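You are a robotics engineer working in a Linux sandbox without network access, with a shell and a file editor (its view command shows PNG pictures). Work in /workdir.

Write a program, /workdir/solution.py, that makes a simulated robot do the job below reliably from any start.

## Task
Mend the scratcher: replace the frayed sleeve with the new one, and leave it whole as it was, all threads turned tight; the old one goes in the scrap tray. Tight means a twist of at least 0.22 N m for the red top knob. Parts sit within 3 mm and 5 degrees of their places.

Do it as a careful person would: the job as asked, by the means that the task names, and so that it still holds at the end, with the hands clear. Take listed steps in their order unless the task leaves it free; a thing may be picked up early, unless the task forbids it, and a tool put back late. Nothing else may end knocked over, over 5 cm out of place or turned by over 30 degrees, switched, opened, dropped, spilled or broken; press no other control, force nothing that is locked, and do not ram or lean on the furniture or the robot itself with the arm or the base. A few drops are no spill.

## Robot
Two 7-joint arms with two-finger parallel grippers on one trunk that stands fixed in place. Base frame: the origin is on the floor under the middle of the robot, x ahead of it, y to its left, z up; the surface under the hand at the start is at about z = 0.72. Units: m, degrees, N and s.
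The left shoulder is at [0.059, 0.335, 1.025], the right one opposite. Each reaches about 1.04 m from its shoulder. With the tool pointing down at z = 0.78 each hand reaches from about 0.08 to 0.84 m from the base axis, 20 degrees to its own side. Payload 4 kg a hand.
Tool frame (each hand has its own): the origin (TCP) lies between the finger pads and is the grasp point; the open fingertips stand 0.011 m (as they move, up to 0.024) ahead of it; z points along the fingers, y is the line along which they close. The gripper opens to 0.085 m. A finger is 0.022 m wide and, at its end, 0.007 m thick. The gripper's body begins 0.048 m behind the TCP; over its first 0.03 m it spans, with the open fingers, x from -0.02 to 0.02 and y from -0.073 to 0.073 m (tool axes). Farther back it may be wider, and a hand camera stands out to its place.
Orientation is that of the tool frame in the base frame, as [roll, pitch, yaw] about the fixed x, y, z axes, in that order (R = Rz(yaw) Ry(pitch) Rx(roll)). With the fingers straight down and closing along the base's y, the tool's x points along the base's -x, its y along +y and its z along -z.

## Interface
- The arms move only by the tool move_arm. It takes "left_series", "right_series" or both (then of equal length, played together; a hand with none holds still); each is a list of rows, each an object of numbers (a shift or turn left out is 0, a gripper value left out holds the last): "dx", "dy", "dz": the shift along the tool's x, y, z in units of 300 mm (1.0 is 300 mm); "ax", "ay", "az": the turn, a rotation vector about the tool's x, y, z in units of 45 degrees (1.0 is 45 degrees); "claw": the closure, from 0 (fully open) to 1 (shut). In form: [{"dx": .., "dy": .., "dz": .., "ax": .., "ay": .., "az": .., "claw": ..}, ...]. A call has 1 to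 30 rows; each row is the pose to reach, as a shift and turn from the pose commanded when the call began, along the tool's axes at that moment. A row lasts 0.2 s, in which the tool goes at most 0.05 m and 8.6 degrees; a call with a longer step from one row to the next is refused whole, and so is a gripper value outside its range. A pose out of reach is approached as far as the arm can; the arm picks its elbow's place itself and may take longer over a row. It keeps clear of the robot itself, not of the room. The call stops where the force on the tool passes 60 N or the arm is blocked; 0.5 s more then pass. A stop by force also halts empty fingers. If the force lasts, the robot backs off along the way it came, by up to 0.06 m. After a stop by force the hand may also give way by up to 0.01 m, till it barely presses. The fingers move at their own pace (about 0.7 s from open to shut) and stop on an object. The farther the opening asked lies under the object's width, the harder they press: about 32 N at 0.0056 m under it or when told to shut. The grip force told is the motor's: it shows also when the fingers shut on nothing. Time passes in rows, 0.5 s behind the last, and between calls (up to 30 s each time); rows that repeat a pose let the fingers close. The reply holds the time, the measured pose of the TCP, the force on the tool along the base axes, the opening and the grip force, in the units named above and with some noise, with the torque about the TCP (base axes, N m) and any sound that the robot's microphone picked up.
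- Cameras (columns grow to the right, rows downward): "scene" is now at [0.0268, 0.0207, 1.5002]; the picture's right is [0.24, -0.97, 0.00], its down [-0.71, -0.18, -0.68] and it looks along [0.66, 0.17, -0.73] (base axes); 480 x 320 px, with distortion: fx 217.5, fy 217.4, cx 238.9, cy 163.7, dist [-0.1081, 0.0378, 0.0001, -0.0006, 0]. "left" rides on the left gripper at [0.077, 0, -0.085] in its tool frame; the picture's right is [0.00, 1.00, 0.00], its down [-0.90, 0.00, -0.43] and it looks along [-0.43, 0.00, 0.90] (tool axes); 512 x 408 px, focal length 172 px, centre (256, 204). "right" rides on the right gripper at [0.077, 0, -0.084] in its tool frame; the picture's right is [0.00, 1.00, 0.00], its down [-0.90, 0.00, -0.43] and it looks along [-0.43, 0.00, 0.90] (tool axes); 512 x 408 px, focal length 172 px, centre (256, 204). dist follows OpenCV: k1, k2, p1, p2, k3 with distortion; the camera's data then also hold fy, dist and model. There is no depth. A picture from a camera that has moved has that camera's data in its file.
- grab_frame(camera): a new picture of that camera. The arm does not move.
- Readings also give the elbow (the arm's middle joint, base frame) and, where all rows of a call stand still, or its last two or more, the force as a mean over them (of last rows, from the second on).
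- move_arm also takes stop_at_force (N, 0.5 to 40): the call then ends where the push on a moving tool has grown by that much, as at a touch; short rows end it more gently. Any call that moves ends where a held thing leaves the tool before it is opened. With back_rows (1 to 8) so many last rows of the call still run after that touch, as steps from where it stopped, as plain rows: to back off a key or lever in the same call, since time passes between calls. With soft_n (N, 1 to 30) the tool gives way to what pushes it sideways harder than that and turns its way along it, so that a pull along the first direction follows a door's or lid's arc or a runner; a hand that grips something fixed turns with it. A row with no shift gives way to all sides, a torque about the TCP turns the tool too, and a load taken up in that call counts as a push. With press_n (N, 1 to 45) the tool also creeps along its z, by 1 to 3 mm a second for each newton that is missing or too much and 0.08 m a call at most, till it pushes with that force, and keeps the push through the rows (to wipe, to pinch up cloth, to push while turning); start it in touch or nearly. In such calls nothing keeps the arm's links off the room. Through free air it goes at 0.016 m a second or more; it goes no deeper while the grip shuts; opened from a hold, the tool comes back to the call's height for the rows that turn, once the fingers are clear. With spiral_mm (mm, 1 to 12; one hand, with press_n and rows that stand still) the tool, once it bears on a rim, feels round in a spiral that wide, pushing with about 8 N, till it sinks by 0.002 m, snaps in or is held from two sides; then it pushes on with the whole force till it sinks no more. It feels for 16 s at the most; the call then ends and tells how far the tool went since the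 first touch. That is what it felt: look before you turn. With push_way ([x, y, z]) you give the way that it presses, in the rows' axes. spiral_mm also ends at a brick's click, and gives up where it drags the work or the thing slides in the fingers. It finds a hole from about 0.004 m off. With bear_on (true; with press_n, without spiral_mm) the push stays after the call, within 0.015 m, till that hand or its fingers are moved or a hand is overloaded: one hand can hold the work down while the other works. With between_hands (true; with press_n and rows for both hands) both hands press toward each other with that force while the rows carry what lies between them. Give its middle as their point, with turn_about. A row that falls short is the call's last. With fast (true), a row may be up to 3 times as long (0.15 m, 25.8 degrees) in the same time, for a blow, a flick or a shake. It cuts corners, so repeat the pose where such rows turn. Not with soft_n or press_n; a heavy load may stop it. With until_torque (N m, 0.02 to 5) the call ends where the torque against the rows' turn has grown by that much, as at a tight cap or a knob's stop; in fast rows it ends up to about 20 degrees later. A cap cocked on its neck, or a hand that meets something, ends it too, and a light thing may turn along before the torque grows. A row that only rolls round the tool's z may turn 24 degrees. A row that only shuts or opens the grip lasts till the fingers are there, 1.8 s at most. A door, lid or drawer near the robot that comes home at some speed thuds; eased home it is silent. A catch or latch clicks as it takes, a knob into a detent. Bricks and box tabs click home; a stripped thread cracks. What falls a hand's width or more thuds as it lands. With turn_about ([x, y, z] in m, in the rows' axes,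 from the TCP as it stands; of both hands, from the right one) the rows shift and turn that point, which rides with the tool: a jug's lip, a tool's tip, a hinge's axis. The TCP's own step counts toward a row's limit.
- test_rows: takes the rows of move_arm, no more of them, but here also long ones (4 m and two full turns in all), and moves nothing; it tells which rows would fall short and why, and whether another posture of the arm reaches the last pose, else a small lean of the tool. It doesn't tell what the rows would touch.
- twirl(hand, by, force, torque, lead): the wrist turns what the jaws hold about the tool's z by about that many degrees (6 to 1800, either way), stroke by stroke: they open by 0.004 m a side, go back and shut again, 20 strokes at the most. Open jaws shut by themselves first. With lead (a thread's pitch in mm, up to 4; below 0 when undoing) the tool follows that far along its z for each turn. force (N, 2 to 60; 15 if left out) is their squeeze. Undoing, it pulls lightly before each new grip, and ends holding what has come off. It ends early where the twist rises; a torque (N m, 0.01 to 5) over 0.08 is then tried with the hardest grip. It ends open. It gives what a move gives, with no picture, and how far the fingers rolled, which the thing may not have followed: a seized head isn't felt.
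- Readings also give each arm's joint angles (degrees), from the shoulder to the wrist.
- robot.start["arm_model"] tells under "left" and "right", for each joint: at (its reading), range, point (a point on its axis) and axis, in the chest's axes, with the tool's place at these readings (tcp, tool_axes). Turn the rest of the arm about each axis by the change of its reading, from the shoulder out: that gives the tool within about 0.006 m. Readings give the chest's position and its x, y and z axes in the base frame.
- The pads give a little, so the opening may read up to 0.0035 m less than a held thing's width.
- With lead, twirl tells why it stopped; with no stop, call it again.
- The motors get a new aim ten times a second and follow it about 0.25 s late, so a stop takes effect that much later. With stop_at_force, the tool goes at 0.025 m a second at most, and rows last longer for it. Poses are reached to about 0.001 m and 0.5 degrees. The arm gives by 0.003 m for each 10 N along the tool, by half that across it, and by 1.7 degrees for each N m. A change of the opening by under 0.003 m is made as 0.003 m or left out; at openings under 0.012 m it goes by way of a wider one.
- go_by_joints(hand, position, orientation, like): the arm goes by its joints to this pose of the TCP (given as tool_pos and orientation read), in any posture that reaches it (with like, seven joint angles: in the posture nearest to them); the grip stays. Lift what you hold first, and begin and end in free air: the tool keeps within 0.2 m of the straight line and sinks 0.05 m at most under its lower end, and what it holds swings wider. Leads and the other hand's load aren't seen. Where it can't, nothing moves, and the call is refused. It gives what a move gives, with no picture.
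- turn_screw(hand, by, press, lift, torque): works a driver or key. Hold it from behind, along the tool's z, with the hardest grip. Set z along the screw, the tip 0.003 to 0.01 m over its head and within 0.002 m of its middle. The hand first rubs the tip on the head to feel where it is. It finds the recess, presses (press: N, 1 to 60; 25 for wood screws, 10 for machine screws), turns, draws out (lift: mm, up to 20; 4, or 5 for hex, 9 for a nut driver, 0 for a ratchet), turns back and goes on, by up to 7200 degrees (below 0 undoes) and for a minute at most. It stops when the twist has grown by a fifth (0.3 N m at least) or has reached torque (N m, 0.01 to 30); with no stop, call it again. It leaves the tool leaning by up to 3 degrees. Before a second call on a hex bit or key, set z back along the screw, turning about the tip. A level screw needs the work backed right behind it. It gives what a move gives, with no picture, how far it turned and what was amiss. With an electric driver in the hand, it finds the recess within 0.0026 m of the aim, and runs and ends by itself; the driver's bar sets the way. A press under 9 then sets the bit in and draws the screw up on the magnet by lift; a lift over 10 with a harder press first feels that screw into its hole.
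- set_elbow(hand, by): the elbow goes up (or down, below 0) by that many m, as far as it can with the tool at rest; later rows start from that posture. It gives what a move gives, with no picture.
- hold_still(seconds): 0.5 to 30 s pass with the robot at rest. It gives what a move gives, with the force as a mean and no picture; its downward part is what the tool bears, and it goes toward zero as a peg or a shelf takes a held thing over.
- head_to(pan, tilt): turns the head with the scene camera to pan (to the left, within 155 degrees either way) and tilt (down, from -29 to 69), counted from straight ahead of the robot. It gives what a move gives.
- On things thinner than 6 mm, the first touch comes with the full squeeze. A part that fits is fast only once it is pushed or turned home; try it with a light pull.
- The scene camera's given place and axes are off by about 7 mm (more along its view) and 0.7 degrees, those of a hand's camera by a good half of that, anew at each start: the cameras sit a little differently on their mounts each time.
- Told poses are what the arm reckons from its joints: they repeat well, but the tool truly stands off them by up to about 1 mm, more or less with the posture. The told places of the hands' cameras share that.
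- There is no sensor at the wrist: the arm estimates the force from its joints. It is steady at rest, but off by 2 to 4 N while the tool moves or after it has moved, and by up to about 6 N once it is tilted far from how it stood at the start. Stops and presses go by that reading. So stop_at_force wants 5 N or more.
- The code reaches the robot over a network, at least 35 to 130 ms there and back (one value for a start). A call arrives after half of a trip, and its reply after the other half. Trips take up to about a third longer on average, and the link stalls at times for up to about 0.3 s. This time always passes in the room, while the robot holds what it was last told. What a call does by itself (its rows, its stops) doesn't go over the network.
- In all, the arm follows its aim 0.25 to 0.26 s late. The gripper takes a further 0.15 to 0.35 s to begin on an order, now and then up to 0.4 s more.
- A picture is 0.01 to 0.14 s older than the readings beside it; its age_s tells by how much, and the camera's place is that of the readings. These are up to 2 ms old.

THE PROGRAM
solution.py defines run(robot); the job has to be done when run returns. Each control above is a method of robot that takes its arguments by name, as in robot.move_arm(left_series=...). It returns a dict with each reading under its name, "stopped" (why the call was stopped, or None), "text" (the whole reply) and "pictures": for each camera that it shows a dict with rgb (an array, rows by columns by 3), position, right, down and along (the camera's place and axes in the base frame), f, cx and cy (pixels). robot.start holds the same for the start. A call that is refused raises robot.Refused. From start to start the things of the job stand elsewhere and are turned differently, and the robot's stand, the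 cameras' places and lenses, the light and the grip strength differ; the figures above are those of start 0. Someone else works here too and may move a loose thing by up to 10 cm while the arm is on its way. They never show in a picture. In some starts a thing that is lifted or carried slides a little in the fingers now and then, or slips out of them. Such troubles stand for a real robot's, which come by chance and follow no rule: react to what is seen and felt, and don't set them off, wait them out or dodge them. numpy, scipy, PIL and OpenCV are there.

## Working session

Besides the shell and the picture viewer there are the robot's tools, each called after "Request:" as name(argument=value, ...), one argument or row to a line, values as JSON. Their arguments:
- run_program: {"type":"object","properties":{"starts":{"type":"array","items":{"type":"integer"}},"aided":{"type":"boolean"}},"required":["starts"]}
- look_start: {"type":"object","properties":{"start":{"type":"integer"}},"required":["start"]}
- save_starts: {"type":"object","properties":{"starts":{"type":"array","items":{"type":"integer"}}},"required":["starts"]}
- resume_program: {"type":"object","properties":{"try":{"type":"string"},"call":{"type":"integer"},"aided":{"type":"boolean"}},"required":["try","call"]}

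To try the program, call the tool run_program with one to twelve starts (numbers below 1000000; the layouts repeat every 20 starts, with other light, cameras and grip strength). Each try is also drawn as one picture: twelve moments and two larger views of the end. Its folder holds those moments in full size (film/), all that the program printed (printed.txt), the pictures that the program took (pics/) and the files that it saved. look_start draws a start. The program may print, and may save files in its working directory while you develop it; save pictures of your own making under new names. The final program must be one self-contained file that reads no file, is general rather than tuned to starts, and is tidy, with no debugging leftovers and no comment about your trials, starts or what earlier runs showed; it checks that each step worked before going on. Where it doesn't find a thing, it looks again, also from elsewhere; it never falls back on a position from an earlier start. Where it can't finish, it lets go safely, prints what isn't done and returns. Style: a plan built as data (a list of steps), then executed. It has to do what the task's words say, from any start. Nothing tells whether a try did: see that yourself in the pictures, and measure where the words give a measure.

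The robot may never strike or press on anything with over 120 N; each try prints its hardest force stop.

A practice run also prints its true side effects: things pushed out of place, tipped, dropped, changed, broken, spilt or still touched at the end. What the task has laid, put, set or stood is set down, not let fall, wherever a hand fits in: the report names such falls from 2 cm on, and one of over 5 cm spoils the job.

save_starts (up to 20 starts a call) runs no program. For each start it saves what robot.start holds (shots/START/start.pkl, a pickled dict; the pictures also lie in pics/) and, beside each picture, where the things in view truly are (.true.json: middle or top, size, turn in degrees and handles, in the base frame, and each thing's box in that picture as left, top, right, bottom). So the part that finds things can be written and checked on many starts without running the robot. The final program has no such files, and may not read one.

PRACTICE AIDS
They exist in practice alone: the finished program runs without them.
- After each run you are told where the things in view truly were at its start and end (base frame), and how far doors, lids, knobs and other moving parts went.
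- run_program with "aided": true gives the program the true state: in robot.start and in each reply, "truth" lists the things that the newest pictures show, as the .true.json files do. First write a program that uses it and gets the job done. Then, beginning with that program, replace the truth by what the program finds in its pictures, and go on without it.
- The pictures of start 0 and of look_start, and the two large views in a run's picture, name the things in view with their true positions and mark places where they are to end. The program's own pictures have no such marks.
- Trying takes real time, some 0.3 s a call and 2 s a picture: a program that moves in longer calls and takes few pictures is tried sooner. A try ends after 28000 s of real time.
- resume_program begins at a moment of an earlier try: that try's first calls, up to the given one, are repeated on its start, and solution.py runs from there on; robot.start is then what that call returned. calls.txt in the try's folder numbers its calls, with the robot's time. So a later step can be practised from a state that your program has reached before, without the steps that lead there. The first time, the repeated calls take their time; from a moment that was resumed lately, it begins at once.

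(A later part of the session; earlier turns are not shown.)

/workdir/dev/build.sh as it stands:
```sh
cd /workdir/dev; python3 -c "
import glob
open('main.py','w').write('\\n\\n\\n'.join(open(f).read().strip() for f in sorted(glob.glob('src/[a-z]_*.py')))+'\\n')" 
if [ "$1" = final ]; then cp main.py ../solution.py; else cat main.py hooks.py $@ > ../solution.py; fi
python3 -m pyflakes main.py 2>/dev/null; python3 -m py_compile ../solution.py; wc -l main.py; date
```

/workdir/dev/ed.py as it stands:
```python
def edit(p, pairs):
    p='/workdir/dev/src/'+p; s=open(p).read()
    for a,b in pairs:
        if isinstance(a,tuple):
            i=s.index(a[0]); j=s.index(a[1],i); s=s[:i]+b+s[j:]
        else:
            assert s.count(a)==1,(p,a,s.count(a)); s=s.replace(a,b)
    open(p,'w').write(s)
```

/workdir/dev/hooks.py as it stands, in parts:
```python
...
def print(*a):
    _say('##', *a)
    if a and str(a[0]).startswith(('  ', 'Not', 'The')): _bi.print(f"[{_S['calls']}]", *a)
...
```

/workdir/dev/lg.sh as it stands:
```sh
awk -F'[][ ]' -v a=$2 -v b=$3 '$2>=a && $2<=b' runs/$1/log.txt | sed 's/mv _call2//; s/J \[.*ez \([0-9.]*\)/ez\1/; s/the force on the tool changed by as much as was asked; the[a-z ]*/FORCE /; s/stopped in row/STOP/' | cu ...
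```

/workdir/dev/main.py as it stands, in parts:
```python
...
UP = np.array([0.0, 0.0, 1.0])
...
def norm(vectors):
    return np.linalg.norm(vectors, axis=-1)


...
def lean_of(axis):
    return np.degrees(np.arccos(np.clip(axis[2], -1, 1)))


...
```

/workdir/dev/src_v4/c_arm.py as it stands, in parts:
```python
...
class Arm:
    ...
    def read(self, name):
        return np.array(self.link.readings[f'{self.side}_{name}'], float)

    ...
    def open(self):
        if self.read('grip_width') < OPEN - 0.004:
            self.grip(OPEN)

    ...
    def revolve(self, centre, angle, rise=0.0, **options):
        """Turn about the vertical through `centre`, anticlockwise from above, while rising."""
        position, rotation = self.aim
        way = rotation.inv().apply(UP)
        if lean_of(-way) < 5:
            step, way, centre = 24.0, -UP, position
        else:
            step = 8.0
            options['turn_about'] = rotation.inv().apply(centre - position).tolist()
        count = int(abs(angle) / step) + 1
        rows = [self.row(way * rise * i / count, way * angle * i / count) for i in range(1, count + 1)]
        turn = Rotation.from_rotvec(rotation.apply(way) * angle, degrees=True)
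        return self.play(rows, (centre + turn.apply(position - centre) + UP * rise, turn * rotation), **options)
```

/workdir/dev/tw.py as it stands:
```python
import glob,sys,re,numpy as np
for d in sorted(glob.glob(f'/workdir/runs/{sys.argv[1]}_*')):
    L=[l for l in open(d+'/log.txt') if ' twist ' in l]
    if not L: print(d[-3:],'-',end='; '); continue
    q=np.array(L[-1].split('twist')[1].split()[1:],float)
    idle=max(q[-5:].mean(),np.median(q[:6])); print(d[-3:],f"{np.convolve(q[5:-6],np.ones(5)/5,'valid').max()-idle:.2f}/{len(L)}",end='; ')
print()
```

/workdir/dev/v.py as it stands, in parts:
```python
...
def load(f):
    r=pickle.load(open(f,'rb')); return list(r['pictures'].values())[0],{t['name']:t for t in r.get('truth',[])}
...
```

```bash
cd /workdir; sh dev/lg.sh 048_start232 196 232 210; echo ------; sh dev/lg.sh 048_start272 152 176 210
```

```text
[196 401s]  mv reach_round r 7 [0.424, 0.1236, 0.7404] F [-0.1, 4.0, -3.2] Tz 0.26 w 0.0853 0.1 ez1.12  
[197 401s]  see find_standing wooden collar (0.0 -0.2 0.1) 0.69 lean 0/0 h 0
[198 402s]  mv grip r 1 [0.4242, 0.1234, 0.7407] F [0.0, 3.9, -3.0] Tz 0.26 w 0.0596 28.3 ez1.12  
[199 404s]  mv carry r 20 [0.4122, 0.0758, 0.826] F [1.5, 4.3, -2.4] Tz 0.4 w 0.0504 0.1 ez1.21 STOP 6 (right hand): the held thing left the tool; the commanded pose is now the  load err (-4.3 -9.1 85.4) tilt 0
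[199 404s] ##   the wooden collar slipped out of the right hand
[200 406s]  mv grip r 1 [0.4121, 0.076, 0.8263] F [1.4, 4.0, -2.2] Tz 0.39 w 0.0853 0.0 ez1.21  
[201 412s]  mv recover r 15 [0.4121, 0.0757, 0.9736] F [2.8, 3.7, -2.6] Tz 0.34 w 0.0853 0.1 ez1.3  
[202 412s]  see plate head (-0.4 -0.9) 
[203 417s]  mv travel r 19 [0.4494, -0.4204, 1.08] F [-0.7, 0.1, -0.4] Tz -0.03 w 0.0853 0.0 ez1.44  
[204 419s]  mv travel l 9 [0.419, 0.1946, 0.9936] F [0.0, -1.3, -0.3] Tz -0.01 w 0.0853 0.0 ez1.43  
[205 419s]  see find_standing wooden collar (86.9 257.1 0.0) 0.20 lean 0/0 h 0
[205 419s]  see find_standing wooden collar NONE
[206 423s]  mv travel l 12 [0.4646, 0.4024, 0.8588] F [0.7, -1.5, -1.1] Tz -0.08 w 0.0853 0.0 ez1.39  
[207 423s]  see find_standing wooden collar NONE
[207 423s]  see find_standing wooden collar (-0.4 1.8 -0.0) 0.51 lean 0/0 h 0
[207 423s]  see find_standing wooden collar NONE
[208 427s]  mv travel l 17 [0.4159, 0.1573, 0.8589] F [-0.9, -2.3, 0.4] Tz -0.06 w 0.0853 0.1 ez1.4  
[209 427s]  see find_standing wooden collar (-0.7 3.2 -0.0) 0.48 lean 0/0 h 0
[210 430s]  mv travel l 13 [0.4502, 0.4203, 1.0801] F [1.1, -2.7, -1.9] Tz -0.18 w 0.0853 0.1 ez1.44  
[211 434s]  mv travel r 18 [0.4067, -0.223, 0.9738] F [2.1, 3.6, -1.8] Tz 0.42 w 0.0853 0.1 ez1.33  
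[212 434s]  see plate hand (-2.2 1.7) 
[213 436s]  mv see_post r 3 [0.3518, -0.1278, 0.9492] F [2.3, 4.2, -2.3] Tz 0.63 w 0.0853 0.1 ez1.35  
[214 436s]  see stud (-0.1 -1.1) 0.74
[215 436s]  see plate head (-0.5 -0.9) 
[216 438s]  mv travel r 8 [0.4732, -0.0369, 0.9733] F [1.5, 3.5, -2.5] Tz 0.44 w 0.0853 0.0 ez1.31  
[217 438s]  see find_standing wooden collar (-0.4 0.7 -0.0) 0.63 lean 0/0 h 0
[218 446s]  mv reach_round r 16 [0.4534, 0.0037, 0.825] F [1.2, 2.5, -1.9] Tz 0.28 w 0.0853 0.0 ez1.23  
[219 446s]  see find_standing wooden collar (0.3 0.4 -0.0) 0.58 lean 0/0 h 0
[220 449s]  mv reach_round r 8 [0.4443, 0.0232, 0.7554] F [1.6, 3.6, -1.6] Tz 0.37 w 0.0853 0.0 ez1.17  
[221 449s]  see find_standing wooden collar (0.8 -0.2 0.0) 0.65 lean 0/0 h 0
[222 452s]  mv reach_round r 7 [0.4327, 0.0503, 0.7492] F [2.5, 3.3, -0.7] Tz 0.41 w 0.0853 0.1 ez1.17 STOP 4 (right hand): FORCE 
[222 452s] ##   the right arm did not get there: STOP 4 (right hand): FORCE 's line, as far along as the tool got
[223 461s]  mv recover r 23 [0.4338, 0.0498, 0.9739] F [2.4, 3.4, -2.4] Tz 0.46 w 0.0853 0.0 ez1.33  
[224 461s]  see plate head (-0.5 -1.0) 
[225 464s]  mv travel r 11 [0.4063, -0.2244, 0.9736] F [0.8, 4.3, -1.7] Tz 0.45 w 0.0853 0.1 ez1.33  
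[226 464s]  see plate hand (-1.0 0.9) 
[227 466s]  mv see_post r 3 [0.3512, -0.1288, 0.9495] F [2.1, 3.9, -3.0] Tz 0.42 w 0.0853 0.1 ez1.35  
[228 466s]  see stud (-0.4 -1.0) 0.75
[229 466s]  see plate head (-0.2 -1.1) 
[230 468s]  mv travel r 9 [0.5055, -0.0203, 0.973] F [1.4, 4.3, -2.0] Tz 0.42 w 0.0853 0.1 ez1.25  
[231 468s]  see find_standing wooden collar (-0.7 0.3 0.0) 0.60 lean 0/0 h 0
[232 475s]  mv reach_round r 16 [0.4735, 0.0166, 0.8245] F [1.0, 4.8, -2.8] Tz 0.63 w 0.0853 0.0 ez1.18  
------
[152 328s]  see find_standing frayed sleeve (-0.5 -1.1 -0.2) 0.70 lean 0/0 h 0
[153 328s] ## put on the new sleeve
[154 332s]  mv travel l 16 [0.4489, 0.4206, 1.0799] F [-0.3, 0.4, -1.0] Tz -0.17 w 0.0853 0.0 ez1.44  
[155 336s]  mv travel r 18 [0.405, -0.2156, 0.974] F [-0.8, -0.3, -1.4] Tz -0.18 w 0.0853 0.0 ez1.33  
[156 336s]  see plate hand (-1.1 1.8) 
[157 337s]  mv see_post r 3 [0.3542, -0.1258, 0.9489] F [0.1, 0.2, -0.9] Tz -0.05 w 0.0853 0.2 ez1.35  
[158 337s]  see stud (0.0 0.3) 0.78
[159 337s]  see plate head (-0.9 0.9) 
[160 341s]  mv travel r 14 [0.4123, -0.4988, 0.9739] F [1.0, 1.5, -0.1] Tz 0.27 w 0.0853 0.1 ez1.33  
[161 341s]  see find_standing new sleeve (-1.1 1.0 -0.2) 0.75 lean 0/0 h 0
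[162 347s]  mv reach_round r 13 [0.4244, -0.4645, 0.8582] F [1.0, 2.4, -1.4] Tz 0.14 w 0.0853 0.0 ez1.27  
[163 347s]  see find_standing new sleeve (-0.5 0.8 -0.2) 0.72 lean 0/0 h 0
[164 350s]  mv reach_round r 8 [0.4312, -0.4505, 0.8123] F [2.2, 0.4, 1.5] Tz 0.34 w 0.0853 0.0 ez1.24 STOP 7 (right hand): FORCE 
[164 350s] ##   the right arm did not get there: STOP 7 (right hand): FORCE 's line, as far along as the tool got
[165 357s]  mv recover r 17 [0.4329, -0.4514, 0.9737] F [-0.3, 1.0, -1.3] Tz 0.05 w 0.0853 0.0 ez1.35  
[166 357s]  see plate head (-0.0 0.3) 
[167 360s]  mv travel r 11 [0.4038, -0.2158, 0.9742] F [0.2, -0.4, -0.3] Tz -0.2 w 0.0853 0.0 ez1.33  
[168 360s]  see plate hand (-1.2 1.5) 
[169 362s]  mv see_post r 3 [0.3525, -0.1287, 0.95] F [-1.0, 1.9, -1.9] Tz -0.1 w 0.0853 0.1 ez1.34  
[170 362s]  see stud (0.0 0.2) 0.75
[171 362s]  see plate head (-0.1 0.3) 
[172 365s]  mv travel r 14 [0.4137, -0.5, 0.9739] F [1.0, 0.9, -1.3] Tz 0.34 w 0.0853 0.0 ez1.33  
[173 365s]  see find_standing new sleeve NONE
[173 365s]  see find_standing new sleeve (-1.9 1.8 -0.2) 0.75 lean 0/0 h 0
[174 367s]  mv travel r 6 [0.4069, -0.5415, 0.9734] F [0.2, 1.8, -0.8] Tz 0.12 w 0.0853 0.0 ez1.34  
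[175 367s]  see find_standing new sleeve (-1.2 2.2 -0.3) 0.81 lean 0/0 h 0
[176 373s]  mv reach_round r 13 [0.427, -0.5093, 0.858] F [0.1, 0.7, -1.1] Tz 0.11 w 0.0853 0.0 ez1.27  
```

```bash
cd /workdir; cat > /tmp/e2.py <<'EOF'
exec(open('dev/ed.py').read())
edit('c_arm.py', [
("""        if lean_of(-way) < 5:
            step, way, centre = 24.0, -UP, position
""", """        if lean_of(-way) < 5:  # closed fingers go slowly, or the wrist's wobble drags what they hold
            step, way, centre = 24.0 if self.read('grip_width') > 0.055 else 12.0, -UP, position
"""),
])
EOF
python3 /tmp/e2.py; sh dev/build.sh; cat > dev/drag.py <<'EOF'
import glob,pickle,os,sys
import numpy as np
for run in sorted(glob.glob(f'runs/{sys.argv[1]}_start*')):
    seq=[]
    for f in sorted(glob.glob(f'{run}/p[0-9]*.pkl')):
        d=pickle.load(open(f,'rb'))
        t={x['name']:x for x in d['truth']}.get('scratcher base')
        if not t: continue
        k=[key for key in t if 'turn' in key or 'yaw' in key][0]
        step=[w for w in d['who'] if w in('survey','calibrate','unscrew','put_aside','scrap','slide_on','screw_on')]
        seq.append((np.array(t['centre'][:2]), t[k], step[0] if step else '?'))
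    tot={}
    for a,b in zip(seq,seq[1:]):
        e=tot.setdefault(b[2],[0,0]); e[0]+=np.linalg.norm(b[0]-a[0])*1e3; e[1]+=b[1]-a[1]
    print(run[5:], {k:(round(v[0],1),v[1]) for k,v in tot.items() if v[0]>0 or v[1]})
EOF
python3 dev/drag.py 048
```

```text
1806 main.py
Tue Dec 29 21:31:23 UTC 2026
048_start212 {'unscrew': (np.float64(1.0), 0.0), 'screw_on': (np.float64(16.8), -14.0)}
048_start232 {'?': (np.float64(1.0), 1.0), 'unscrew': (np.float64(4.4), 0.0), 'scrap': (np.float64(1.0), 0.0), 'screw_on': (np.float64(2.0), -3.0)}
048_start252 {'unscrew': (np.float64(3.0), 0.0), 'screw_on': (np.float64(6.8), -5.0)}
048_start272 {'unscrew': (np.float64(1.0), 0.0), 'screw_on': (np.float64(2.0), -2.0)}
```

Request:
run_program(
  starts=[212,252,292,312,206,207],
  aided=true,
)

```text
start 212: the program ran to its end; ended at 647 s after 327 calls; force stops 0; side effects: none; picture: runs/049_start212/film.png
truly, at the start (base frame, m): scratcher base middle [0.355, -0.129, 0.822], turned -88.0 degrees; new sleeve middle [0.457, -0.381, 0.759], turned 128.0 degrees; wooden collar middle [0.355, -0.129, 0.827], turned -88.0 degrees; blue sleeve middle [0.355, -0.129, 0.873], turned -88.0 degrees; red top knob middle [0.355, -0.129, 0.932], turned -88.0 degrees; frayed sleeve middle [0.355, -0.129, 0.781], turned -88.0 degrees; claw scrap top [0.49, 0.31, 0.724], turned -90.0 degrees; leaflet middle [0.719, 0.232, 0.853], turned -78.0 degrees; scrap tray middle [0.49, 0.31, 0.737], turned -90.0 degrees
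truly, at the end (base frame, m): scratcher base middle [0.355, -0.128, 0.822], turned -89.0 degrees; new sleeve middle [0.356, -0.129, 0.781], turned 177.0 degrees; wooden collar middle [0.356, -0.129, 0.827], turned -89.0 degrees; blue sleeve middle [0.356, -0.129, 0.873], turned -43.0 degrees; red top knob middle [0.355, -0.128, 0.932], turned -105.0 degrees; frayed sleeve middle [0.49, 0.311, 0.763], turned -53.0 degrees; claw scrap top [0.49, 0.31, 0.724], turned -90.0 degrees; scrap tray middle [0.49, 0.31, 0.737], turned -90.0 degrees; leaflet middle [0.719, 0.232, 0.853], turned -78.0 degrees
[327] The scratcher is mended.

start 252: the program ran to its end; ended at 655 s after 328 calls; force stops 0; side effects: none; picture: runs/049_start252/film.png
truly, at the start (base frame, m): scratcher base middle [0.355, -0.129, 0.822], turned -88.0 degrees; new sleeve middle [0.456, -0.381, 0.759], turned 128.0 degrees; wooden collar middle [0.355, -0.129, 0.827], turned -88.0 degrees; blue sleeve middle [0.355, -0.129, 0.873], turned -88.0 degrees; red top knob middle [0.355, -0.129, 0.932], turned -88.0 degrees; frayed sleeve middle [0.355, -0.129, 0.781], turned -88.0 degrees; claw scrap top [0.49, 0.31, 0.724], turned -90.0 degrees
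truly, at the end (base frame, m): scratcher base middle [0.355, -0.128, 0.822], turned -89.0 degrees; new sleeve middle [0.356, -0.128, 0.781], turned 177.0 degrees; wooden collar middle [0.355, -0.129, 0.827], turned -45.0 degrees; blue sleeve middle [0.356, -0.128, 0.873], turned -88.0 degrees; red top knob middle [0.355, -0.128, 0.932], turned -73.0 degrees; frayed sleeve middle [0.49, 0.31, 0.763], turned -54.0 degrees; claw scrap top [0.49, 0.31, 0.724], turned -90.0 degrees; scrap tray middle [0.49, 0.31, 0.737], turned -90.0 degrees; leaflet middle [0.719, 0.232, 0.853], turned -78.0 degrees
[328] The scratcher is mended.

start 292: the program ran to its end; ended at 641 s after 330 calls; force stops 0; side effects: none; picture: runs/049_start292/film.png
truly, at the start (base frame, m): scratcher base middle [0.355, -0.129, 0.822], turned -88.0 degrees; new sleeve middle [0.457, -0.381, 0.759], turned 128.0 degrees; wooden collar middle [0.355, -0.129, 0.827], turned -88.0 degrees; blue sleeve middle [0.355, -0.129, 0.873], turned -88.0 degrees; red top knob middle [0.355, -0.129, 0.932], turned -88.0 degrees; frayed sleeve middle [0.355, -0.129, 0.781], turned -88.0 degrees; claw scrap top [0.49, 0.31, 0.724], turned -90.0 degrees
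truly, at the end (base frame, m): scratcher base middle [0.355, -0.128, 0.822], turned -88.0 degrees; new sleeve middle [0.354, -0.129, 0.781], turned 179.0 degrees; wooden collar middle [0.354, -0.129, 0.827], turned -87.0 degrees; blue sleeve middle [0.355, -0.128, 0.873], turned -44.0 degrees; red top knob middle [0.355, -0.128, 0.932], turned -59.0 degrees; frayed sleeve middle [0.495, 0.32, 0.763], turned -52.0 degrees; claw scrap top [0.49, 0.31, 0.724], turned -90.0 degrees; scrap tray middle [0.49, 0.31, 0.737], turned -90.0 degrees; leaflet middle [0.719, 0.232, 0.853], turned -78.0 degrees
[330] The scratcher is mended.

start 312: the program ran to its end; ended at 670 s after 324 calls; force stops 0; side effects: none; picture: runs/049_start312/film.png
truly, at the start (base frame, m): scratcher base middle [0.355, -0.129, 0.822], turned -88.0 degrees; new sleeve middle [0.456, -0.381, 0.759], turned 128.0 degrees; wooden collar middle [0.355, -0.129, 0.827], turned -88.0 degrees; blue sleeve middle [0.355, -0.129, 0.873], turned -88.0 degrees; red top knob middle [0.355, -0.129, 0.932], turned -88.0 degrees; frayed sleeve middle [0.355, -0.129, 0.781], turned -88.0 degrees; claw scrap top [0.49, 0.31, 0.724], turned -90.0 degrees
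truly, at the end (base frame, m): scratcher base middle [0.355, -0.129, 0.822], turned -89.0 degrees; new sleeve middle [0.355, -0.13, 0.781], turned 179.0 degrees; wooden collar middle [0.354, -0.13, 0.827], turned -88.0 degrees; blue sleeve middle [0.354, -0.13, 0.873], turned -45.0 degrees; red top knob middle [0.355, -0.129, 0.932], turned -61.0 degrees; frayed sleeve middle [0.491, 0.309, 0.763], turned -56.0 degrees; claw scrap top [0.49, 0.31, 0.724], turned -90.0 degrees; scrap tray middle [0.49, 0.31, 0.737], turned -90.0 degrees; leaflet middle [0.719, 0.232, 0.853], turned -78.0 degrees
[324] The scratcher is mended.

start 206: the program ran to its end; ended at 721 s after 356 calls; force stops 0; side effects: none; picture: runs/049_start206/film.png
truly, at the start (base frame, m): scratcher base middle [0.555, -0.111, 0.822], turned -101.0 degrees; new sleeve middle [0.757, 0.017, 0.759], turned 32.0 degrees; wooden collar middle [0.555, -0.111, 0.827], turned -101.0 degrees; blue sleeve middle [0.555, -0.111, 0.873], turned -101.0 degrees; red top knob middle [0.555, -0.111, 0.932], turned -101.0 degrees; frayed sleeve middle [0.555, -0.111, 0.781], turned -101.0 degrees; claw scrap top [0.69, 0.41, 0.724], turned -90.0 degrees
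truly, at the end (base frame, m): scratcher base middle [0.554, -0.113, 0.822], turned -101.0 degrees; new sleeve middle [0.554, -0.113, 0.781], turned 9.0 degrees; wooden collar middle [0.554, -0.114, 0.827], turned -94.0 degrees; blue sleeve middle [0.554, -0.113, 0.873], turned -101.0 degrees; red top knob middle [0.554, -0.113, 0.932], turned 4.0 degrees; frayed sleeve middle [0.702, 0.419, 0.763], turned -52.0 degrees; claw scrap top [0.69, 0.41, 0.724], turned -90.0 degrees; scrap tray middle [0.69, 0.41, 0.737], turned -90.0 degrees
[157]   the frayed sleeve slipped out of the left hand
[356] The scratcher is mended.

start 207: the program ran to its end; ended at 687 s after 326 calls; force stops 0; side effects: none; picture: runs/049_start207/film.png
truly, at the start (base frame, m): scratcher base middle [0.482, 0.044, 0.822], turned -50.0 degrees; new sleeve middle [0.718, -0.238, 0.759], turned 133.0 degrees; wooden collar middle [0.482, 0.044, 0.827], turned -50.0 degrees; blue sleeve middle [0.482, 0.044, 0.873], turned -50.0 degrees; red top knob middle [0.482, 0.044, 0.932], turned -50.0 degrees; frayed sleeve middle [0.482, 0.044, 0.781], turned -50.0 degrees; claw scrap top [0.59, 0.41, 0.724], turned -90.0 degrees
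truly, at the end (base frame, m): scratcher base middle [0.481, 0.048, 0.822], turned -49.0 degrees; new sleeve middle [0.482, 0.048, 0.781], turned 174.0 degrees; wooden collar middle [0.482, 0.047, 0.827], turned -63.0 degrees; blue sleeve middle [0.482, 0.049, 0.873], turned -49.0 degrees; red top knob middle [0.481, 0.048, 0.932], turned -111.0 degrees; frayed sleeve middle [0.592, 0.409, 0.763], turned -5.0 degrees; claw scrap top [0.59, 0.41, 0.724], turned -90.0 degrees; scrap tray middle [0.59, 0.41, 0.737], turned -90.0 degrees
[326] The scratcher is mended.
```

```bash
cd /workdir; python3 dev/tw.py 049; python3 dev/drag.py 049 | sed 's/np.float64//g'; grep -n "GUARD\b" dev/src/*.py | head; sed -n '/def revolve/,$p' dev/src/c_arm.py
```

```text
206 0.41/1; 207 0.48/1; 212 0.45/1; 252 0.60/1; 292 0.39/1; 312 0.45/1; 
049_start206 {'unscrew': ((1.0), 0.0), 'screw_on': ((1.4), 0.0)}
049_start207 {'screw_on': ((5.0), 1.0)}
049_start212 {'screw_on': ((1.0), -1.0)}
049_start252 {'screw_on': ((1.0), -1.0)}
049_start292 {'screw_on': ((1.0), 0.0)}
049_start312 {'unscrew': ((0.0), -1.0), 'scrap': ((1.0), 0.0), 'screw_on': ((1.0), 0.0)}
dev/src/c_arm.py:8:GUARD = 12.0  # N: ends a move that should meet nothing
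dev/src/c_arm.py:164:        self.move(*poses, pace=0.01, stop_at_force=GUARD)
dev/src/e_job.py:328:        if arm.try_move((part.centre + offset, rotation), pace=0.01, stop_at_force=GUARD):
    def revolve(self, centre, angle, rise=0.0, **options):
        """Turn about the vertical through `centre`, anticlockwise from above, while rising."""
        position, rotation = self.aim
        way = rotation.inv().apply(UP)
        if lean_of(-way) < 5:  # closed fingers go slowly, or the wrist's wobble drags what they hold
            step, way, centre = 24.0 if self.read('grip_width') > 0.055 else 12.0, -UP, position
        else:
            step = 8.0
            options['turn_about'] = rotation.inv().apply(centre - position).tolist()
        count = int(abs(angle) / step) + 1
        rows = [self.row(way * rise * i / count, way * angle * i / count) for i in range(1, count + 1)]
        turn = Rotation.from_rotvec(rotation.apply(way) * angle, degrees=True)
        return self.play(rows, (centre + turn.apply(position - centre) + UP * rise, turn * rotation), **options)
```

```bash
cd /workdir; cat > /tmp/e3.py <<'EOF'
exec(open('dev/ed.py').read())
edit('c_arm.py', [
("""        if lean_of(-way) < 5:  # closed fingers go slowly, or the wrist's wobble drags what they hold
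            step, way, centre = 24.0 if self.read('grip_width') > 0.055 else 12.0, -UP, position
""", """        if lean_of(-way) < 5:
            way, centre = -UP, position
            step = 24.0 if self.read('grip_width') > 0.055 else 12.0  # a fast wrist would drag what is held
"""),
])
EOF
python3 /tmp/e3.py; sh dev/build.sh final; awk 'length>120' solution.py | wc -l; cp solution.py dev/final_v2.py; md5sum solution.py; grep -n "#" solution.py | grep -v "# ------" | cut -c1-160
```

```text
1807 main.py
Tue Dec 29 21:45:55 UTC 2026
0
c14237e6dcce0f58e64fb1a5917e6e54  solution.py
17:# Sizes and heights of the things of the job.
25:PITCH, MOUTH = 0.00125, TABLE + 0.215  # the knob's thread, and the height of its centre where that begins
26:TIGHT = 0.22  # N m
35:    below: float  # from the centre to the underside
36:    above: float  # from the centre to the top
37:    seat: float  # height of the centre on the post
38:    place: str = 'post'  # 'post', 'table', 'hand', 'tray' or 'unknown'
147:# Round the right half of the gripper in a hand camera's picture: columns from the middle, and rows.
168:        self.tone = np.dstack([red - green, red - blue, green])  # redness, warmth, brightness
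236:        telling = {'blue': 1.0, 'brown': 0.35, 'beige': 0.0}[colour]  # how much the colour says by itself
358:    if part.is_thin and eye[2] > norm(eye[:2]):  # its sharp bevel shows, and its bore's lower end
381:    blur = 0.6 + 0.0004 * view.focal[0] / norm(centre - view.eye)  # pixels by which a right edge may be off
425:    centre = view.on_level(centre, PLATE_TOP)  # the height was left free to take up errors of scale
447:        for _ in range(10):  # the rays that graze a ball form a cone; cuts lie inside it
469:    heights = np.linspace(0.62, -1, 1500)  # from a smaller lean it would fall back on its flat
483:        misses -= misses @ sway @ np.linalg.pinv(sway)  # less what a slightly wrong centre explains
513:    least = 0.11 if part.place == 'post' and not part.is_thin else 0.2  # the post hides much of a sleeve's top
593:            rows.append(miss - 0.6 * (miss @ unit(local)) * unit(local))  # the range counts for less
607:WRIST = 0.31  # from the TCP back to the wrist
608:REACH = np.array([0.305, 0.723])  # how near to the shoulder and how far from it the wrist can be
609:HIGH = STUD_TOP + 0.07  # a TCP this high clears the whole scratcher
610:TRANSIT = CLUTTER_TOP + 0.03  # and this high, everything on the table
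611:GUARD = 12.0  # N: ends a move that should meet nothing
612:SIDE_TILT = 65.0  # sleeves are held from the side, so that the post can pass through them
613:SLANT = 35.0  # the tilt at which the knob is held where the arm cannot get straight above it
614:HARD_PINCH, LIGHT_PINCH, LOOSE_PINCH = 0.039, 0.0445, 0.064  # openings asked round the knob
617:CAMERA = np.array([0.077, 0.0, -0.085])  # in tool axes
619:# The open hand and the wrist as spheres in tool axes: x, y, z, radius.
662:        self.missed = []  # poses that turned out to be blocked or out of reach
664:        self.load_centre, self.load_axis = np.zeros(3), -UP  # in tool axes
665:        self.aim = self.pose()  # rows count from the commanded pose, which is kept here
846:            step = 24.0 if self.read('grip_width') > 0.055 else 12.0  # a fast wrist would drag what is held
874:    if part.is_thin:  # the fingertips' lower corners come down almost to its underside
1122:        self.doubted = np.zeros(3)  # where the head camera last contradicted a hand camera
1134:    # -- looking
1223:            farther = (found.centre - centre) @ ray  # too unsure to tell of a small slide
1328:    # -- handling
1476:    # -- the knob's thread
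1490:        if arm.read('grasp_force') < 10:  # a weak gripper must close farther to keep hold
1571:    # -- the steps of the plan
1611:        if 0.0013 < miss < 0.004 and len(sightings) > 4:  # an edge just behind the ball can spoil one view
1776:SETBACKS = Trouble, ValueError, IndexError  # the last two come of a picture in which a fit finds nothing
```

Request:
run_program(
  starts=[400,401,402,403,404,405,406,407,408,409,410,411],
)

```text
start 400: the program ran to its end; ended at 641 s after 320 calls; force stops 0; side effects: none; picture: runs/050_start400/film.png
truly, at the start (base frame, m): scratcher base middle [0.654, 0.107, 0.822], turned -96.0 degrees; new sleeve middle [0.711, -0.093, 0.759], turned 14.0 degrees; wooden collar middle [0.654, 0.107, 0.827], turned -96.0 degrees; blue sleeve middle [0.654, 0.107, 0.873], turned -96.0 degrees; red top knob middle [0.654, 0.107, 0.932], turned -96.0 degrees; frayed sleeve middle [0.654, 0.107, 0.781], turned -96.0 degrees; claw scrap top [0.64, 0.46, 0.724], turned -90.0 degrees
truly, at the end (base frame, m): scratcher base middle [0.654, 0.106, 0.822], turned -96.0 degrees; new sleeve middle [0.655, 0.107, 0.781], turned 27.0 degrees; wooden collar middle [0.654, 0.106, 0.827], turned -97.0 degrees; blue sleeve middle [0.654, 0.107, 0.873], turned -102.0 degrees; red top knob middle [0.654, 0.106, 0.932], turned -158.0 degrees; frayed sleeve middle [0.645, 0.461, 0.763], turned -65.0 degrees; claw scrap top [0.64, 0.46, 0.724], turned -90.0 degrees; scrap tray middle [0.64, 0.46, 0.737], turned -90.0 degrees
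find the scratcher and the tray
calibrate the left camera
calibrate the right camera
map the table with the corrected head camera
find the new sleeve
unscrew the knob
take off the blue sleeve
take off the collar
put the frayed sleeve in the scrap tray
put on the new sleeve
put the collar back
put the blue sleeve back
screw the knob on tight
take the hands away
The scratcher is mended.

start 401: the program ran to its end; ended at 708 s after 346 calls; force stops 0; side effects: none; picture: runs/050_start401/film.png
truly, at the start (base frame, m): scratcher base middle [0.586, -0.154, 0.822], turned -93.0 degrees; new sleeve middle [0.77, -0.335, 0.759], turned -7.0 degrees; wooden collar middle [0.586, -0.154, 0.827], turned -93.0 degrees; blue sleeve middle [0.586, -0.154, 0.873], turned -93.0 degrees; red top knob middle [0.586, -0.154, 0.932], turned -93.0 degrees; frayed sleeve middle [0.586, -0.154, 0.781], turned -93.0 degrees; claw scrap top [0.59, 0.31, 0.724], turned -90.0 degrees
truly, at the end (base frame, m): scratcher base middle [0.586, -0.154, 0.822], turned -94.0 degrees; new sleeve middle [0.586, -0.154, 0.781], turned 22.0 degrees; wooden collar middle [0.586, -0.154, 0.827], turned -98.0 degrees; blue sleeve middle [0.587, -0.154, 0.873], turned -94.0 degrees; red top knob middle [0.586, -0.154, 0.932], turned -90.0 degrees; frayed sleeve middle [0.594, 0.311, 0.763], turned -68.0 degrees; claw scrap top [0.59, 0.31, 0.724], turned -90.0 degrees; scrap tray middle [0.59, 0.31, 0.737], turned -90.0 degrees
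find the scratcher and the tray
calibrate the left camera
calibrate the right camera
map the table with the corrected head camera
find the new sleeve
unscrew the knob
take off the blue sleeve
take off the collar
put the frayed sleeve in the scrap tray
put on the new sleeve
put the collar back
  the wooden collar slipped out of the right hand
put the blue sleeve back
screw the knob on tight
take the hands away
The scratcher is mended.

start 402: the program ran to its end; ended at 662 s after 325 calls; force stops 0; side effects: none; picture: runs/050_start402/film.png
truly, at the start (base frame, m): scratcher base middle [0.594, -0.038, 0.822], turned -147.0 degrees; new sleeve middle [0.764, -0.548, 0.759], turned -162.0 degrees; wooden collar middle [0.594, -0.038, 0.827], turned -147.0 degrees; blue sleeve middle [0.594, -0.038, 0.873], turned -147.0 degrees; red top knob middle [0.594, -0.038, 0.932], turned -147.0 degrees; frayed sleeve middle [0.594, -0.038, 0.781], turned -147.0 degrees; claw scrap top [0.69, 0.31, 0.724], turned -90.0 degrees
truly, at the end (base frame, m): scratcher base middle [0.594, -0.038, 0.822], turned -148.0 degrees; new sleeve middle [0.594, -0.039, 0.781], turned -110.0 degrees; wooden collar middle [0.593, -0.038, 0.827], turned -150.0 degrees; blue sleeve middle [0.593, -0.039, 0.873], turned -149.0 degrees; red top knob middle [0.594, -0.038, 0.932], turned -143.0 degrees; frayed sleeve middle [0.685, 0.309, 0.763], turned -117.0 degrees; claw scrap top [0.69, 0.31, 0.724], turned -90.0 degrees; scrap tray middle [0.69, 0.31, 0.737], turned -90.0 degrees
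find the scratcher and the tray
calibrate the left camera
calibrate the right camera
map the table with the corrected head camera
find the new sleeve
unscrew the knob
take off the blue sleeve
take off the collar
put the frayed sleeve in the scrap tray
put on the new sleeve
put the collar back
put the blue sleeve back
screw the knob on tight
take the hands away
The scratcher is mended.

start 403: the program ran to its end; ended at 694 s after 347 calls; force stops 0; side effects: none; picture: runs/050_start403/film.png
truly, at the start (base frame, m): scratcher base middle [0.552, -0.104, 0.822], turned -76.0 degrees; new sleeve middle [0.8, -0.128, 0.759], turned 134.0 degrees; wooden collar middle [0.552, -0.104, 0.827], turned -76.0 degrees; blue sleeve middle [0.552, -0.104, 0.873], turned -76.0 degrees; red top knob middle [0.552, -0.104, 0.932], turned -76.0 degrees; frayed sleeve middle [0.552, -0.104, 0.781], turned -76.0 degrees; claw scrap top [0.64, 0.36, 0.724], turned -90.0 degrees
truly, at the end (base frame, m): scratcher base middle [0.552, -0.104, 0.822], turned -76.0 degrees; new sleeve middle [0.551, -0.103, 0.781], turned 166.0 degrees; wooden collar middle [0.551, -0.104, 0.827], turned -76.0 degrees; blue sleeve middle [0.551, -0.104, 0.873], turned -76.0 degrees; red top knob middle [0.552, -0.104, 0.932], turned -110.0 degrees; frayed sleeve middle [0.639, 0.365, 0.763], turned -36.0 degrees; claw scrap top [0.64, 0.36, 0.724], turned -90.0 degrees; scrap tray middle [0.64, 0.36, 0.737], turned -90.0 degrees
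find the scratcher and the tray
calibrate the left camera
calibrate the right camera
map the table with the corrected head camera
find the new sleeve
unscrew the knob
take off the blue sleeve
take off the collar
put the frayed sleeve in the scrap tray
put on the new sleeve
put the collar back
put the blue sleeve back
screw the knob on tight
take the hands away
The scratcher is mended.

start 404: the program ran to its end; ended at 648 s after 332 calls; force stops 0; side effects: none; picture: runs/050_start404/film.png
truly, at the start (base frame, m): scratcher base middle [0.535, -0.084, 0.822], turned -69.0 degrees; new sleeve middle [0.682, -0.448, 0.759], turned -54.0 degrees; wooden collar middle [0.535, -0.084, 0.827], turned -69.0 degrees; blue sleeve middle [0.535, -0.084, 0.873], turned -69.0 degrees; red top knob middle [0.535, -0.084, 0.932], turned -69.0 degrees; frayed sleeve middle [0.535, -0.084, 0.781], turned -69.0 degrees; claw scrap top [0.64, 0.36, 0.724], turned -90.0 degrees
truly, at the end (base frame, m): scratcher base middle [0.535, -0.084, 0.822], turned -69.0 degrees; new sleeve middle [0.534, -0.084, 0.781], turned -8.0 degrees; wooden collar middle [0.534, -0.084, 0.827], turned -66.0 degrees; blue sleeve middle [0.534, -0.084, 0.873], turned -68.0 degrees; red top knob middle [0.535, -0.084, 0.932], turned -61.0 degrees; frayed sleeve middle [0.635, 0.355, 0.763], turned -29.0 degrees; claw scrap top [0.64, 0.36, 0.724], turned -90.0 degrees; scrap tray middle [0.64, 0.36, 0.737], turned -90.0 degrees
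find the scratcher and the tray
calibrate the left camera
calibrate the right camera
map the table with the corrected head camera
find the new sleeve
unscrew the knob
take off the blue sleeve
take off the collar
put the frayed sleeve in the scrap tray
put on the new sleeve
put the collar back
put the blue sleeve back
screw the knob on tight
take the hands away
The scratcher is mended.

start 405: the program ran to its end; ended at 625 s after 314 calls; force stops 0; side effects: none; picture: runs/050_start405/film.png
truly, at the start (base frame, m): scratcher base middle [0.647, -0.076, 0.822], turned -145.0 degrees; new sleeve middle [0.52, -0.327, 0.759], turned 1.0 degrees; wooden collar middle [0.647, -0.076, 0.827], turned -145.0 degrees; blue sleeve middle [0.647, -0.076, 0.873], turned -145.0 degrees; red top knob middle [0.647, -0.076, 0.932], turned -145.0 degrees; frayed sleeve middle [0.647, -0.076, 0.781], turned -145.0 degrees; claw scrap top [0.69, 0.41, 0.724], turned -90.0 degrees
truly, at the end (base frame, m): scratcher base middle [0.647, -0.076, 0.822], turned -145.0 degrees; new sleeve middle [0.647, -0.076, 0.781], turned 11.0 degrees; wooden collar middle [0.647, -0.077, 0.827], turned -144.0 degrees; blue sleeve middle [0.646, -0.076, 0.873], turned -144.0 degrees; red top knob middle [0.647, -0.076, 0.932], turned -146.0 degrees; frayed sleeve middle [0.684, 0.41, 0.763], turned -107.0 degrees; claw scrap top [0.69, 0.41, 0.724], turned -90.0 degrees; scrap tray middle [0.69, 0.41, 0.737], turned -90.0 degrees
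find the scratcher and the tray
calibrate the left camera
calibrate the right camera
map the table with the corrected head camera
find the new sleeve
unscrew the knob
take off the blue sleeve
take off the collar
put the frayed sleeve in the scrap tray
put on the new sleeve
put the collar back
put the blue sleeve back
screw the knob on tight
take the hands away
The scratcher is mended.

start 406: the program ran to its end; ended at 674 s after 325 calls; force stops 0; side effects: none; picture: runs/050_start406/film.png
truly, at the start (base frame, m): scratcher base middle [0.555, -0.111, 0.822], turned -101.0 degrees; new sleeve middle [0.757, 0.017, 0.759], turned 32.0 degrees; wooden collar middle [0.555, -0.111, 0.827], turned -101.0 degrees; blue sleeve middle [0.555, -0.111, 0.873], turned -101.0 degrees; red top knob middle [0.555, -0.111, 0.932], turned -101.0 degrees; frayed sleeve middle [0.555, -0.111, 0.781], turned -101.0 degrees; claw scrap top [0.69, 0.41, 0.724], turned -90.0 degrees
truly, at the end (base frame, m): scratcher base middle [0.555, -0.111, 0.822], turned -101.0 degrees; new sleeve middle [0.555, -0.111, 0.781], turned 12.0 degrees; wooden collar middle [0.554, -0.112, 0.827], turned -95.0 degrees; blue sleeve middle [0.555, -0.112, 0.873], turned -101.0 degrees; red top knob middle [0.555, -0.111, 0.932], turned -89.0 degrees; frayed sleeve middle [0.701, 0.415, 0.763], turned -52.0 degrees; claw scrap top [0.69, 0.41, 0.724], turned -90.0 degrees; scrap tray middle [0.69, 0.41, 0.737], turned -90.0 degrees
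find the scratcher and the tray
calibrate the left camera
calibrate the right camera
map the table with the corrected head camera
find the new sleeve
unscrew the knob
take off the blue sleeve
take off the collar
put the frayed sleeve in the scrap tray
put on the new sleeve
put the collar back
put the blue sleeve back
screw the knob on tight
take the hands away
The scratcher is mended.

start 407: the program ran to its end; ended at 660 s after 334 calls; force stops 0; side effects: none; picture: runs/050_start407/film.png
truly, at the start (base frame, m): scratcher base middle [0.482, 0.044, 0.822], turned -50.0 degrees; new sleeve middle [0.718, -0.238, 0.759], turned 133.0 degrees; wooden collar middle [0.482, 0.044, 0.827], turned -50.0 degrees; blue sleeve middle [0.482, 0.044, 0.873], turned -50.0 degrees; red top knob middle [0.482, 0.044, 0.932], turned -50.0 degrees; frayed sleeve middle [0.482, 0.044, 0.781], turned -50.0 degrees; claw scrap top [0.59, 0.41, 0.724], turned -90.0 degrees
truly, at the end (base frame, m): scratcher base middle [0.482, 0.045, 0.822], turned -51.0 degrees; new sleeve middle [0.481, 0.045, 0.781], turned 173.0 degrees; wooden collar middle [0.482, 0.045, 0.827], turned -36.0 degrees; blue sleeve middle [0.482, 0.046, 0.873], turned -49.0 degrees; red top knob middle [0.482, 0.045, 0.932], turned -93.0 degrees; frayed sleeve middle [0.581, 0.403, 0.763], turned -7.0 degrees; claw scrap top [0.59, 0.41, 0.724], turned -90.0 degrees; scrap tray middle [0.59, 0.41, 0.737], turned -90.0 degrees
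find the scratcher and the tray
calibrate the left camera
calibrate the right camera
map the table with the corrected head camera
find the new sleeve
unscrew the knob
take off the blue sleeve
take off the collar
put the frayed sleeve in the scrap tray
put on the new sleeve
put the collar back
put the blue sleeve back
screw the knob on tight
take the hands away
The scratcher is mended.

start 408: the program ran to its end; ended at 677 s after 331 calls; force stops 0; side effects: none; picture: runs/050_start408/film.png
truly, at the start (base frame, m): scratcher base middle [0.487, -0.046, 0.822], turned -134.0 degrees; new sleeve middle [0.44, -0.286, 0.759], turned -7.0 degrees; wooden collar middle [0.487, -0.046, 0.827], turned -134.0 degrees; blue sleeve middle [0.487, -0.046, 0.873], turned -134.0 degrees; red top knob middle [0.487, -0.046, 0.932], turned -134.0 degrees; frayed sleeve middle [0.487, -0.046, 0.781], turned -134.0 degrees; claw scrap top [0.54, 0.36, 0.724], turned -90.0 degrees
truly, at the end (base frame, m): scratcher base middle [0.487, -0.046, 0.822], turned -134.0 degrees; new sleeve middle [0.488, -0.046, 0.781], turned -7.0 degrees; wooden collar middle [0.488, -0.046, 0.827], turned -136.0 degrees; blue sleeve middle [0.487, -0.045, 0.873], turned -173.0 degrees; red top knob middle [0.487, -0.046, 0.932], turned -137.0 degrees; frayed sleeve middle [0.541, 0.359, 0.763], turned -101.0 degrees; claw scrap top [0.54, 0.36, 0.724], turned -90.0 degrees; scrap tray middle [0.54, 0.36, 0.737], turned -90.0 degrees; leaflet middle [0.765, 0.344, 0.853], turned -79.0 degrees
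find the scratcher and the tray
calibrate the left camera
calibrate the right camera
map the table with the corrected head camera
find the new sleeve
unscrew the knob
take off the blue sleeve
take off the collar
put the frayed sleeve in the scrap tray
put on the new sleeve
put the collar back
put the blue sleeve back
screw the knob on tight
take the hands away
The scratcher is mended.

start 409: the program ran to its end; ended at 751 s after 417 calls; force stops 0; side effects: none; picture: runs/050_start409/film.png
truly, at the start (base frame, m): scratcher base middle [0.596, 0.137, 0.822], turned -55.0 degrees; new sleeve middle [0.628, -0.206, 0.759], turned 15.0 degrees; wooden collar middle [0.596, 0.137, 0.827], turned -55.0 degrees; blue sleeve middle [0.596, 0.137, 0.873], turned -55.0 degrees; red top knob middle [0.596, 0.137, 0.932], turned -55.0 degrees; frayed sleeve middle [0.596, 0.137, 0.781], turned -55.0 degrees; claw scrap top [0.64, 0.41, 0.724], turned -90.0 degrees
truly, at the end (base frame, m): scratcher base middle [0.595, 0.137, 0.822], turned -55.0 degrees; new sleeve middle [0.596, 0.136, 0.781], turned 35.0 degrees; wooden collar middle [0.595, 0.136, 0.827], turned -53.0 degrees; blue sleeve middle [0.596, 0.136, 0.873], turned -53.0 degrees; red top knob middle [0.595, 0.137, 0.932], turned 26.0 degrees; frayed sleeve middle [0.641, 0.405, 0.763], turned -26.0 degrees; claw scrap top [0.64, 0.41, 0.724], turned -90.0 degrees; scrap tray middle [0.64, 0.41, 0.737], turned -90.0 degrees
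find the scratcher and the tray
calibrate the left camera
calibrate the right camera
map the table with the corrected head camera
find the new sleeve
unscrew the knob
take off the blue sleeve
take off the collar
  the wooden collar slipped out of the left hand
put the frayed sleeve in the scrap tray
put on the new sleeve
put the collar back
put the blue sleeve back
screw the knob on tight
take the hands away
The scratcher is mended.

start 410: the program ran to its end; ended at 667 s after 334 calls; force stops 0; side effects: none; picture: runs/050_start410/film.png
truly, at the start (base frame, m): scratcher base middle [0.618, 0.13, 0.822], turned -110.0 degrees; new sleeve middle [0.695, -0.127, 0.759], turned 23.0 degrees; wooden collar middle [0.618, 0.13, 0.827], turned -110.0 degrees; blue sleeve middle [0.618, 0.13, 0.873], turned -110.0 degrees; red top knob middle [0.618, 0.13, 0.932], turned -110.0 degrees; frayed sleeve middle [0.618, 0.13, 0.781], turned -110.0 degrees; claw scrap top [0.69, 0.41, 0.724], turned -90.0 degrees
truly, at the end (base frame, m): scratcher base middle [0.618, 0.13, 0.822], turned -110.0 degrees; new sleeve middle [0.619, 0.13, 0.781], turned 50.0 degrees; wooden collar middle [0.617, 0.13, 0.827], turned -110.0 degrees; blue sleeve middle [0.618, 0.13, 0.873], turned -110.0 degrees; red top knob middle [0.618, 0.13, 0.932], turned -145.0 degrees; frayed sleeve middle [0.688, 0.414, 0.763], turned -80.0 degrees; claw scrap top [0.69, 0.41, 0.724], turned -90.0 degrees; scrap tray middle [0.69, 0.41, 0.737], turned -90.0 degrees
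find the scratcher and the tray
calibrate the left camera
calibrate the right camera
map the table with the corrected head camera
find the new sleeve
unscrew the knob
take off the blue sleeve
take off the collar
put the frayed sleeve in the scrap tray
put on the new sleeve
  the right arm did not get there: stopped in row 8 (right hand): the force on the tool changed by as much as was asked; the commanded pose now lies on the row's line, as far along as the tool got
put the collar back
put the blue sleeve back
screw the knob on tight
take the hands away
The scratcher is mended.

start 411: the program ran to its end; ended at 627 s after 318 calls; force stops 0; side effects: none; picture: runs/050_start411/film.png
truly, at the start (base frame, m): scratcher base middle [0.568, -0.001, 0.822], turned -112.0 degrees; new sleeve middle [0.515, -0.267, 0.759], turned -67.0 degrees; wooden collar middle [0.568, -0.001, 0.827], turned -112.0 degrees; blue sleeve middle [0.568, -0.001, 0.873], turned -112.0 degrees; red top knob middle [0.568, -0.001, 0.932], turned -112.0 degrees; frayed sleeve middle [0.568, -0.001, 0.781], turned -112.0 degrees; claw scrap top [0.59, 0.36, 0.724], turned -90.0 degrees
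truly, at the end (base frame, m): scratcher base middle [0.568, -0.001, 0.822], turned -112.0 degrees; new sleeve middle [0.568, -0.001, 0.781], turned -61.0 degrees; wooden collar middle [0.567, -0.001, 0.827], turned -113.0 degrees; blue sleeve middle [0.568, -0.001, 0.873], turned -82.0 degrees; red top knob middle [0.568, -0.001, 0.932], turned -125.0 degrees; frayed sleeve middle [0.589, 0.365, 0.763], turned -82.0 degrees; claw scrap top [0.59, 0.36, 0.724], turned -90.0 degrees; scrap tray middle [0.59, 0.36, 0.737], turned -90.0 degrees
find the scratcher and the tray
calibrate the left camera
calibrate the right camera
map the table with the corrected head camera
find the new sleeve
unscrew the knob
take off the blue sleeve
take off the collar
put the frayed sleeve in the scrap tray
put on the new sleeve
put the collar back
put the blue sleeve back
screw the knob on tight
take the hands away
The scratcher is mended.
```

```bash
cd /workdir; md5sum solution.py dev/final_v2.py; ls runs/050_start408/pics/*scene.png; ls shots | head -50 | tr '\n' ' '; python3 - <<'EOF'
import glob,json
for f in sorted(glob.glob('shots/*/pics/*.true.json')):
    try: d=json.load(open(f))
    except Exception as e: continue
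    items=d if isinstance(d,list) else d.get('things',d)
    for t in (items if isinstance(items,list) else []):
        if t.get('name')=='leaflet':
            s=int(f.split('/')[1])
            if s%20 in (8,17): print(f,{k:v for k,v in t.items() if k!='box'})
EOF
```

```text
c14237e6dcce0f58e64fb1a5917e6e54  solution.py
c14237e6dcce0f58e64fb1a5917e6e54  dev/final_v2.py
runs/050_start408/pics/000_scene.png
runs/050_start408/pics/005_scene.png
runs/050_start408/pics/026_scene.png
runs/050_start408/pics/049_scene.png
runs/050_start408/pics/051_scene.png
runs/050_start408/pics/159_scene.png
runs/050_start408/pics/175_scene.png
runs/050_start408/pics/183_scene.png
runs/050_start408/pics/189_scene.png
runs/050_start408/pics/203_scene.png
runs/050_start408/pics/215_scene.png
runs/050_start408/pics/229_scene.png
runs/050_start408/pics/241_scene.png
runs/050_start408/pics/261_scene.png
runs/050_start408/pics/282_scene.png
runs/050_start408/pics/295_scene.png
0 1 10 11 12 13 14 15 16 17 18 19 2 3 4 5 6 7 8 9 
```

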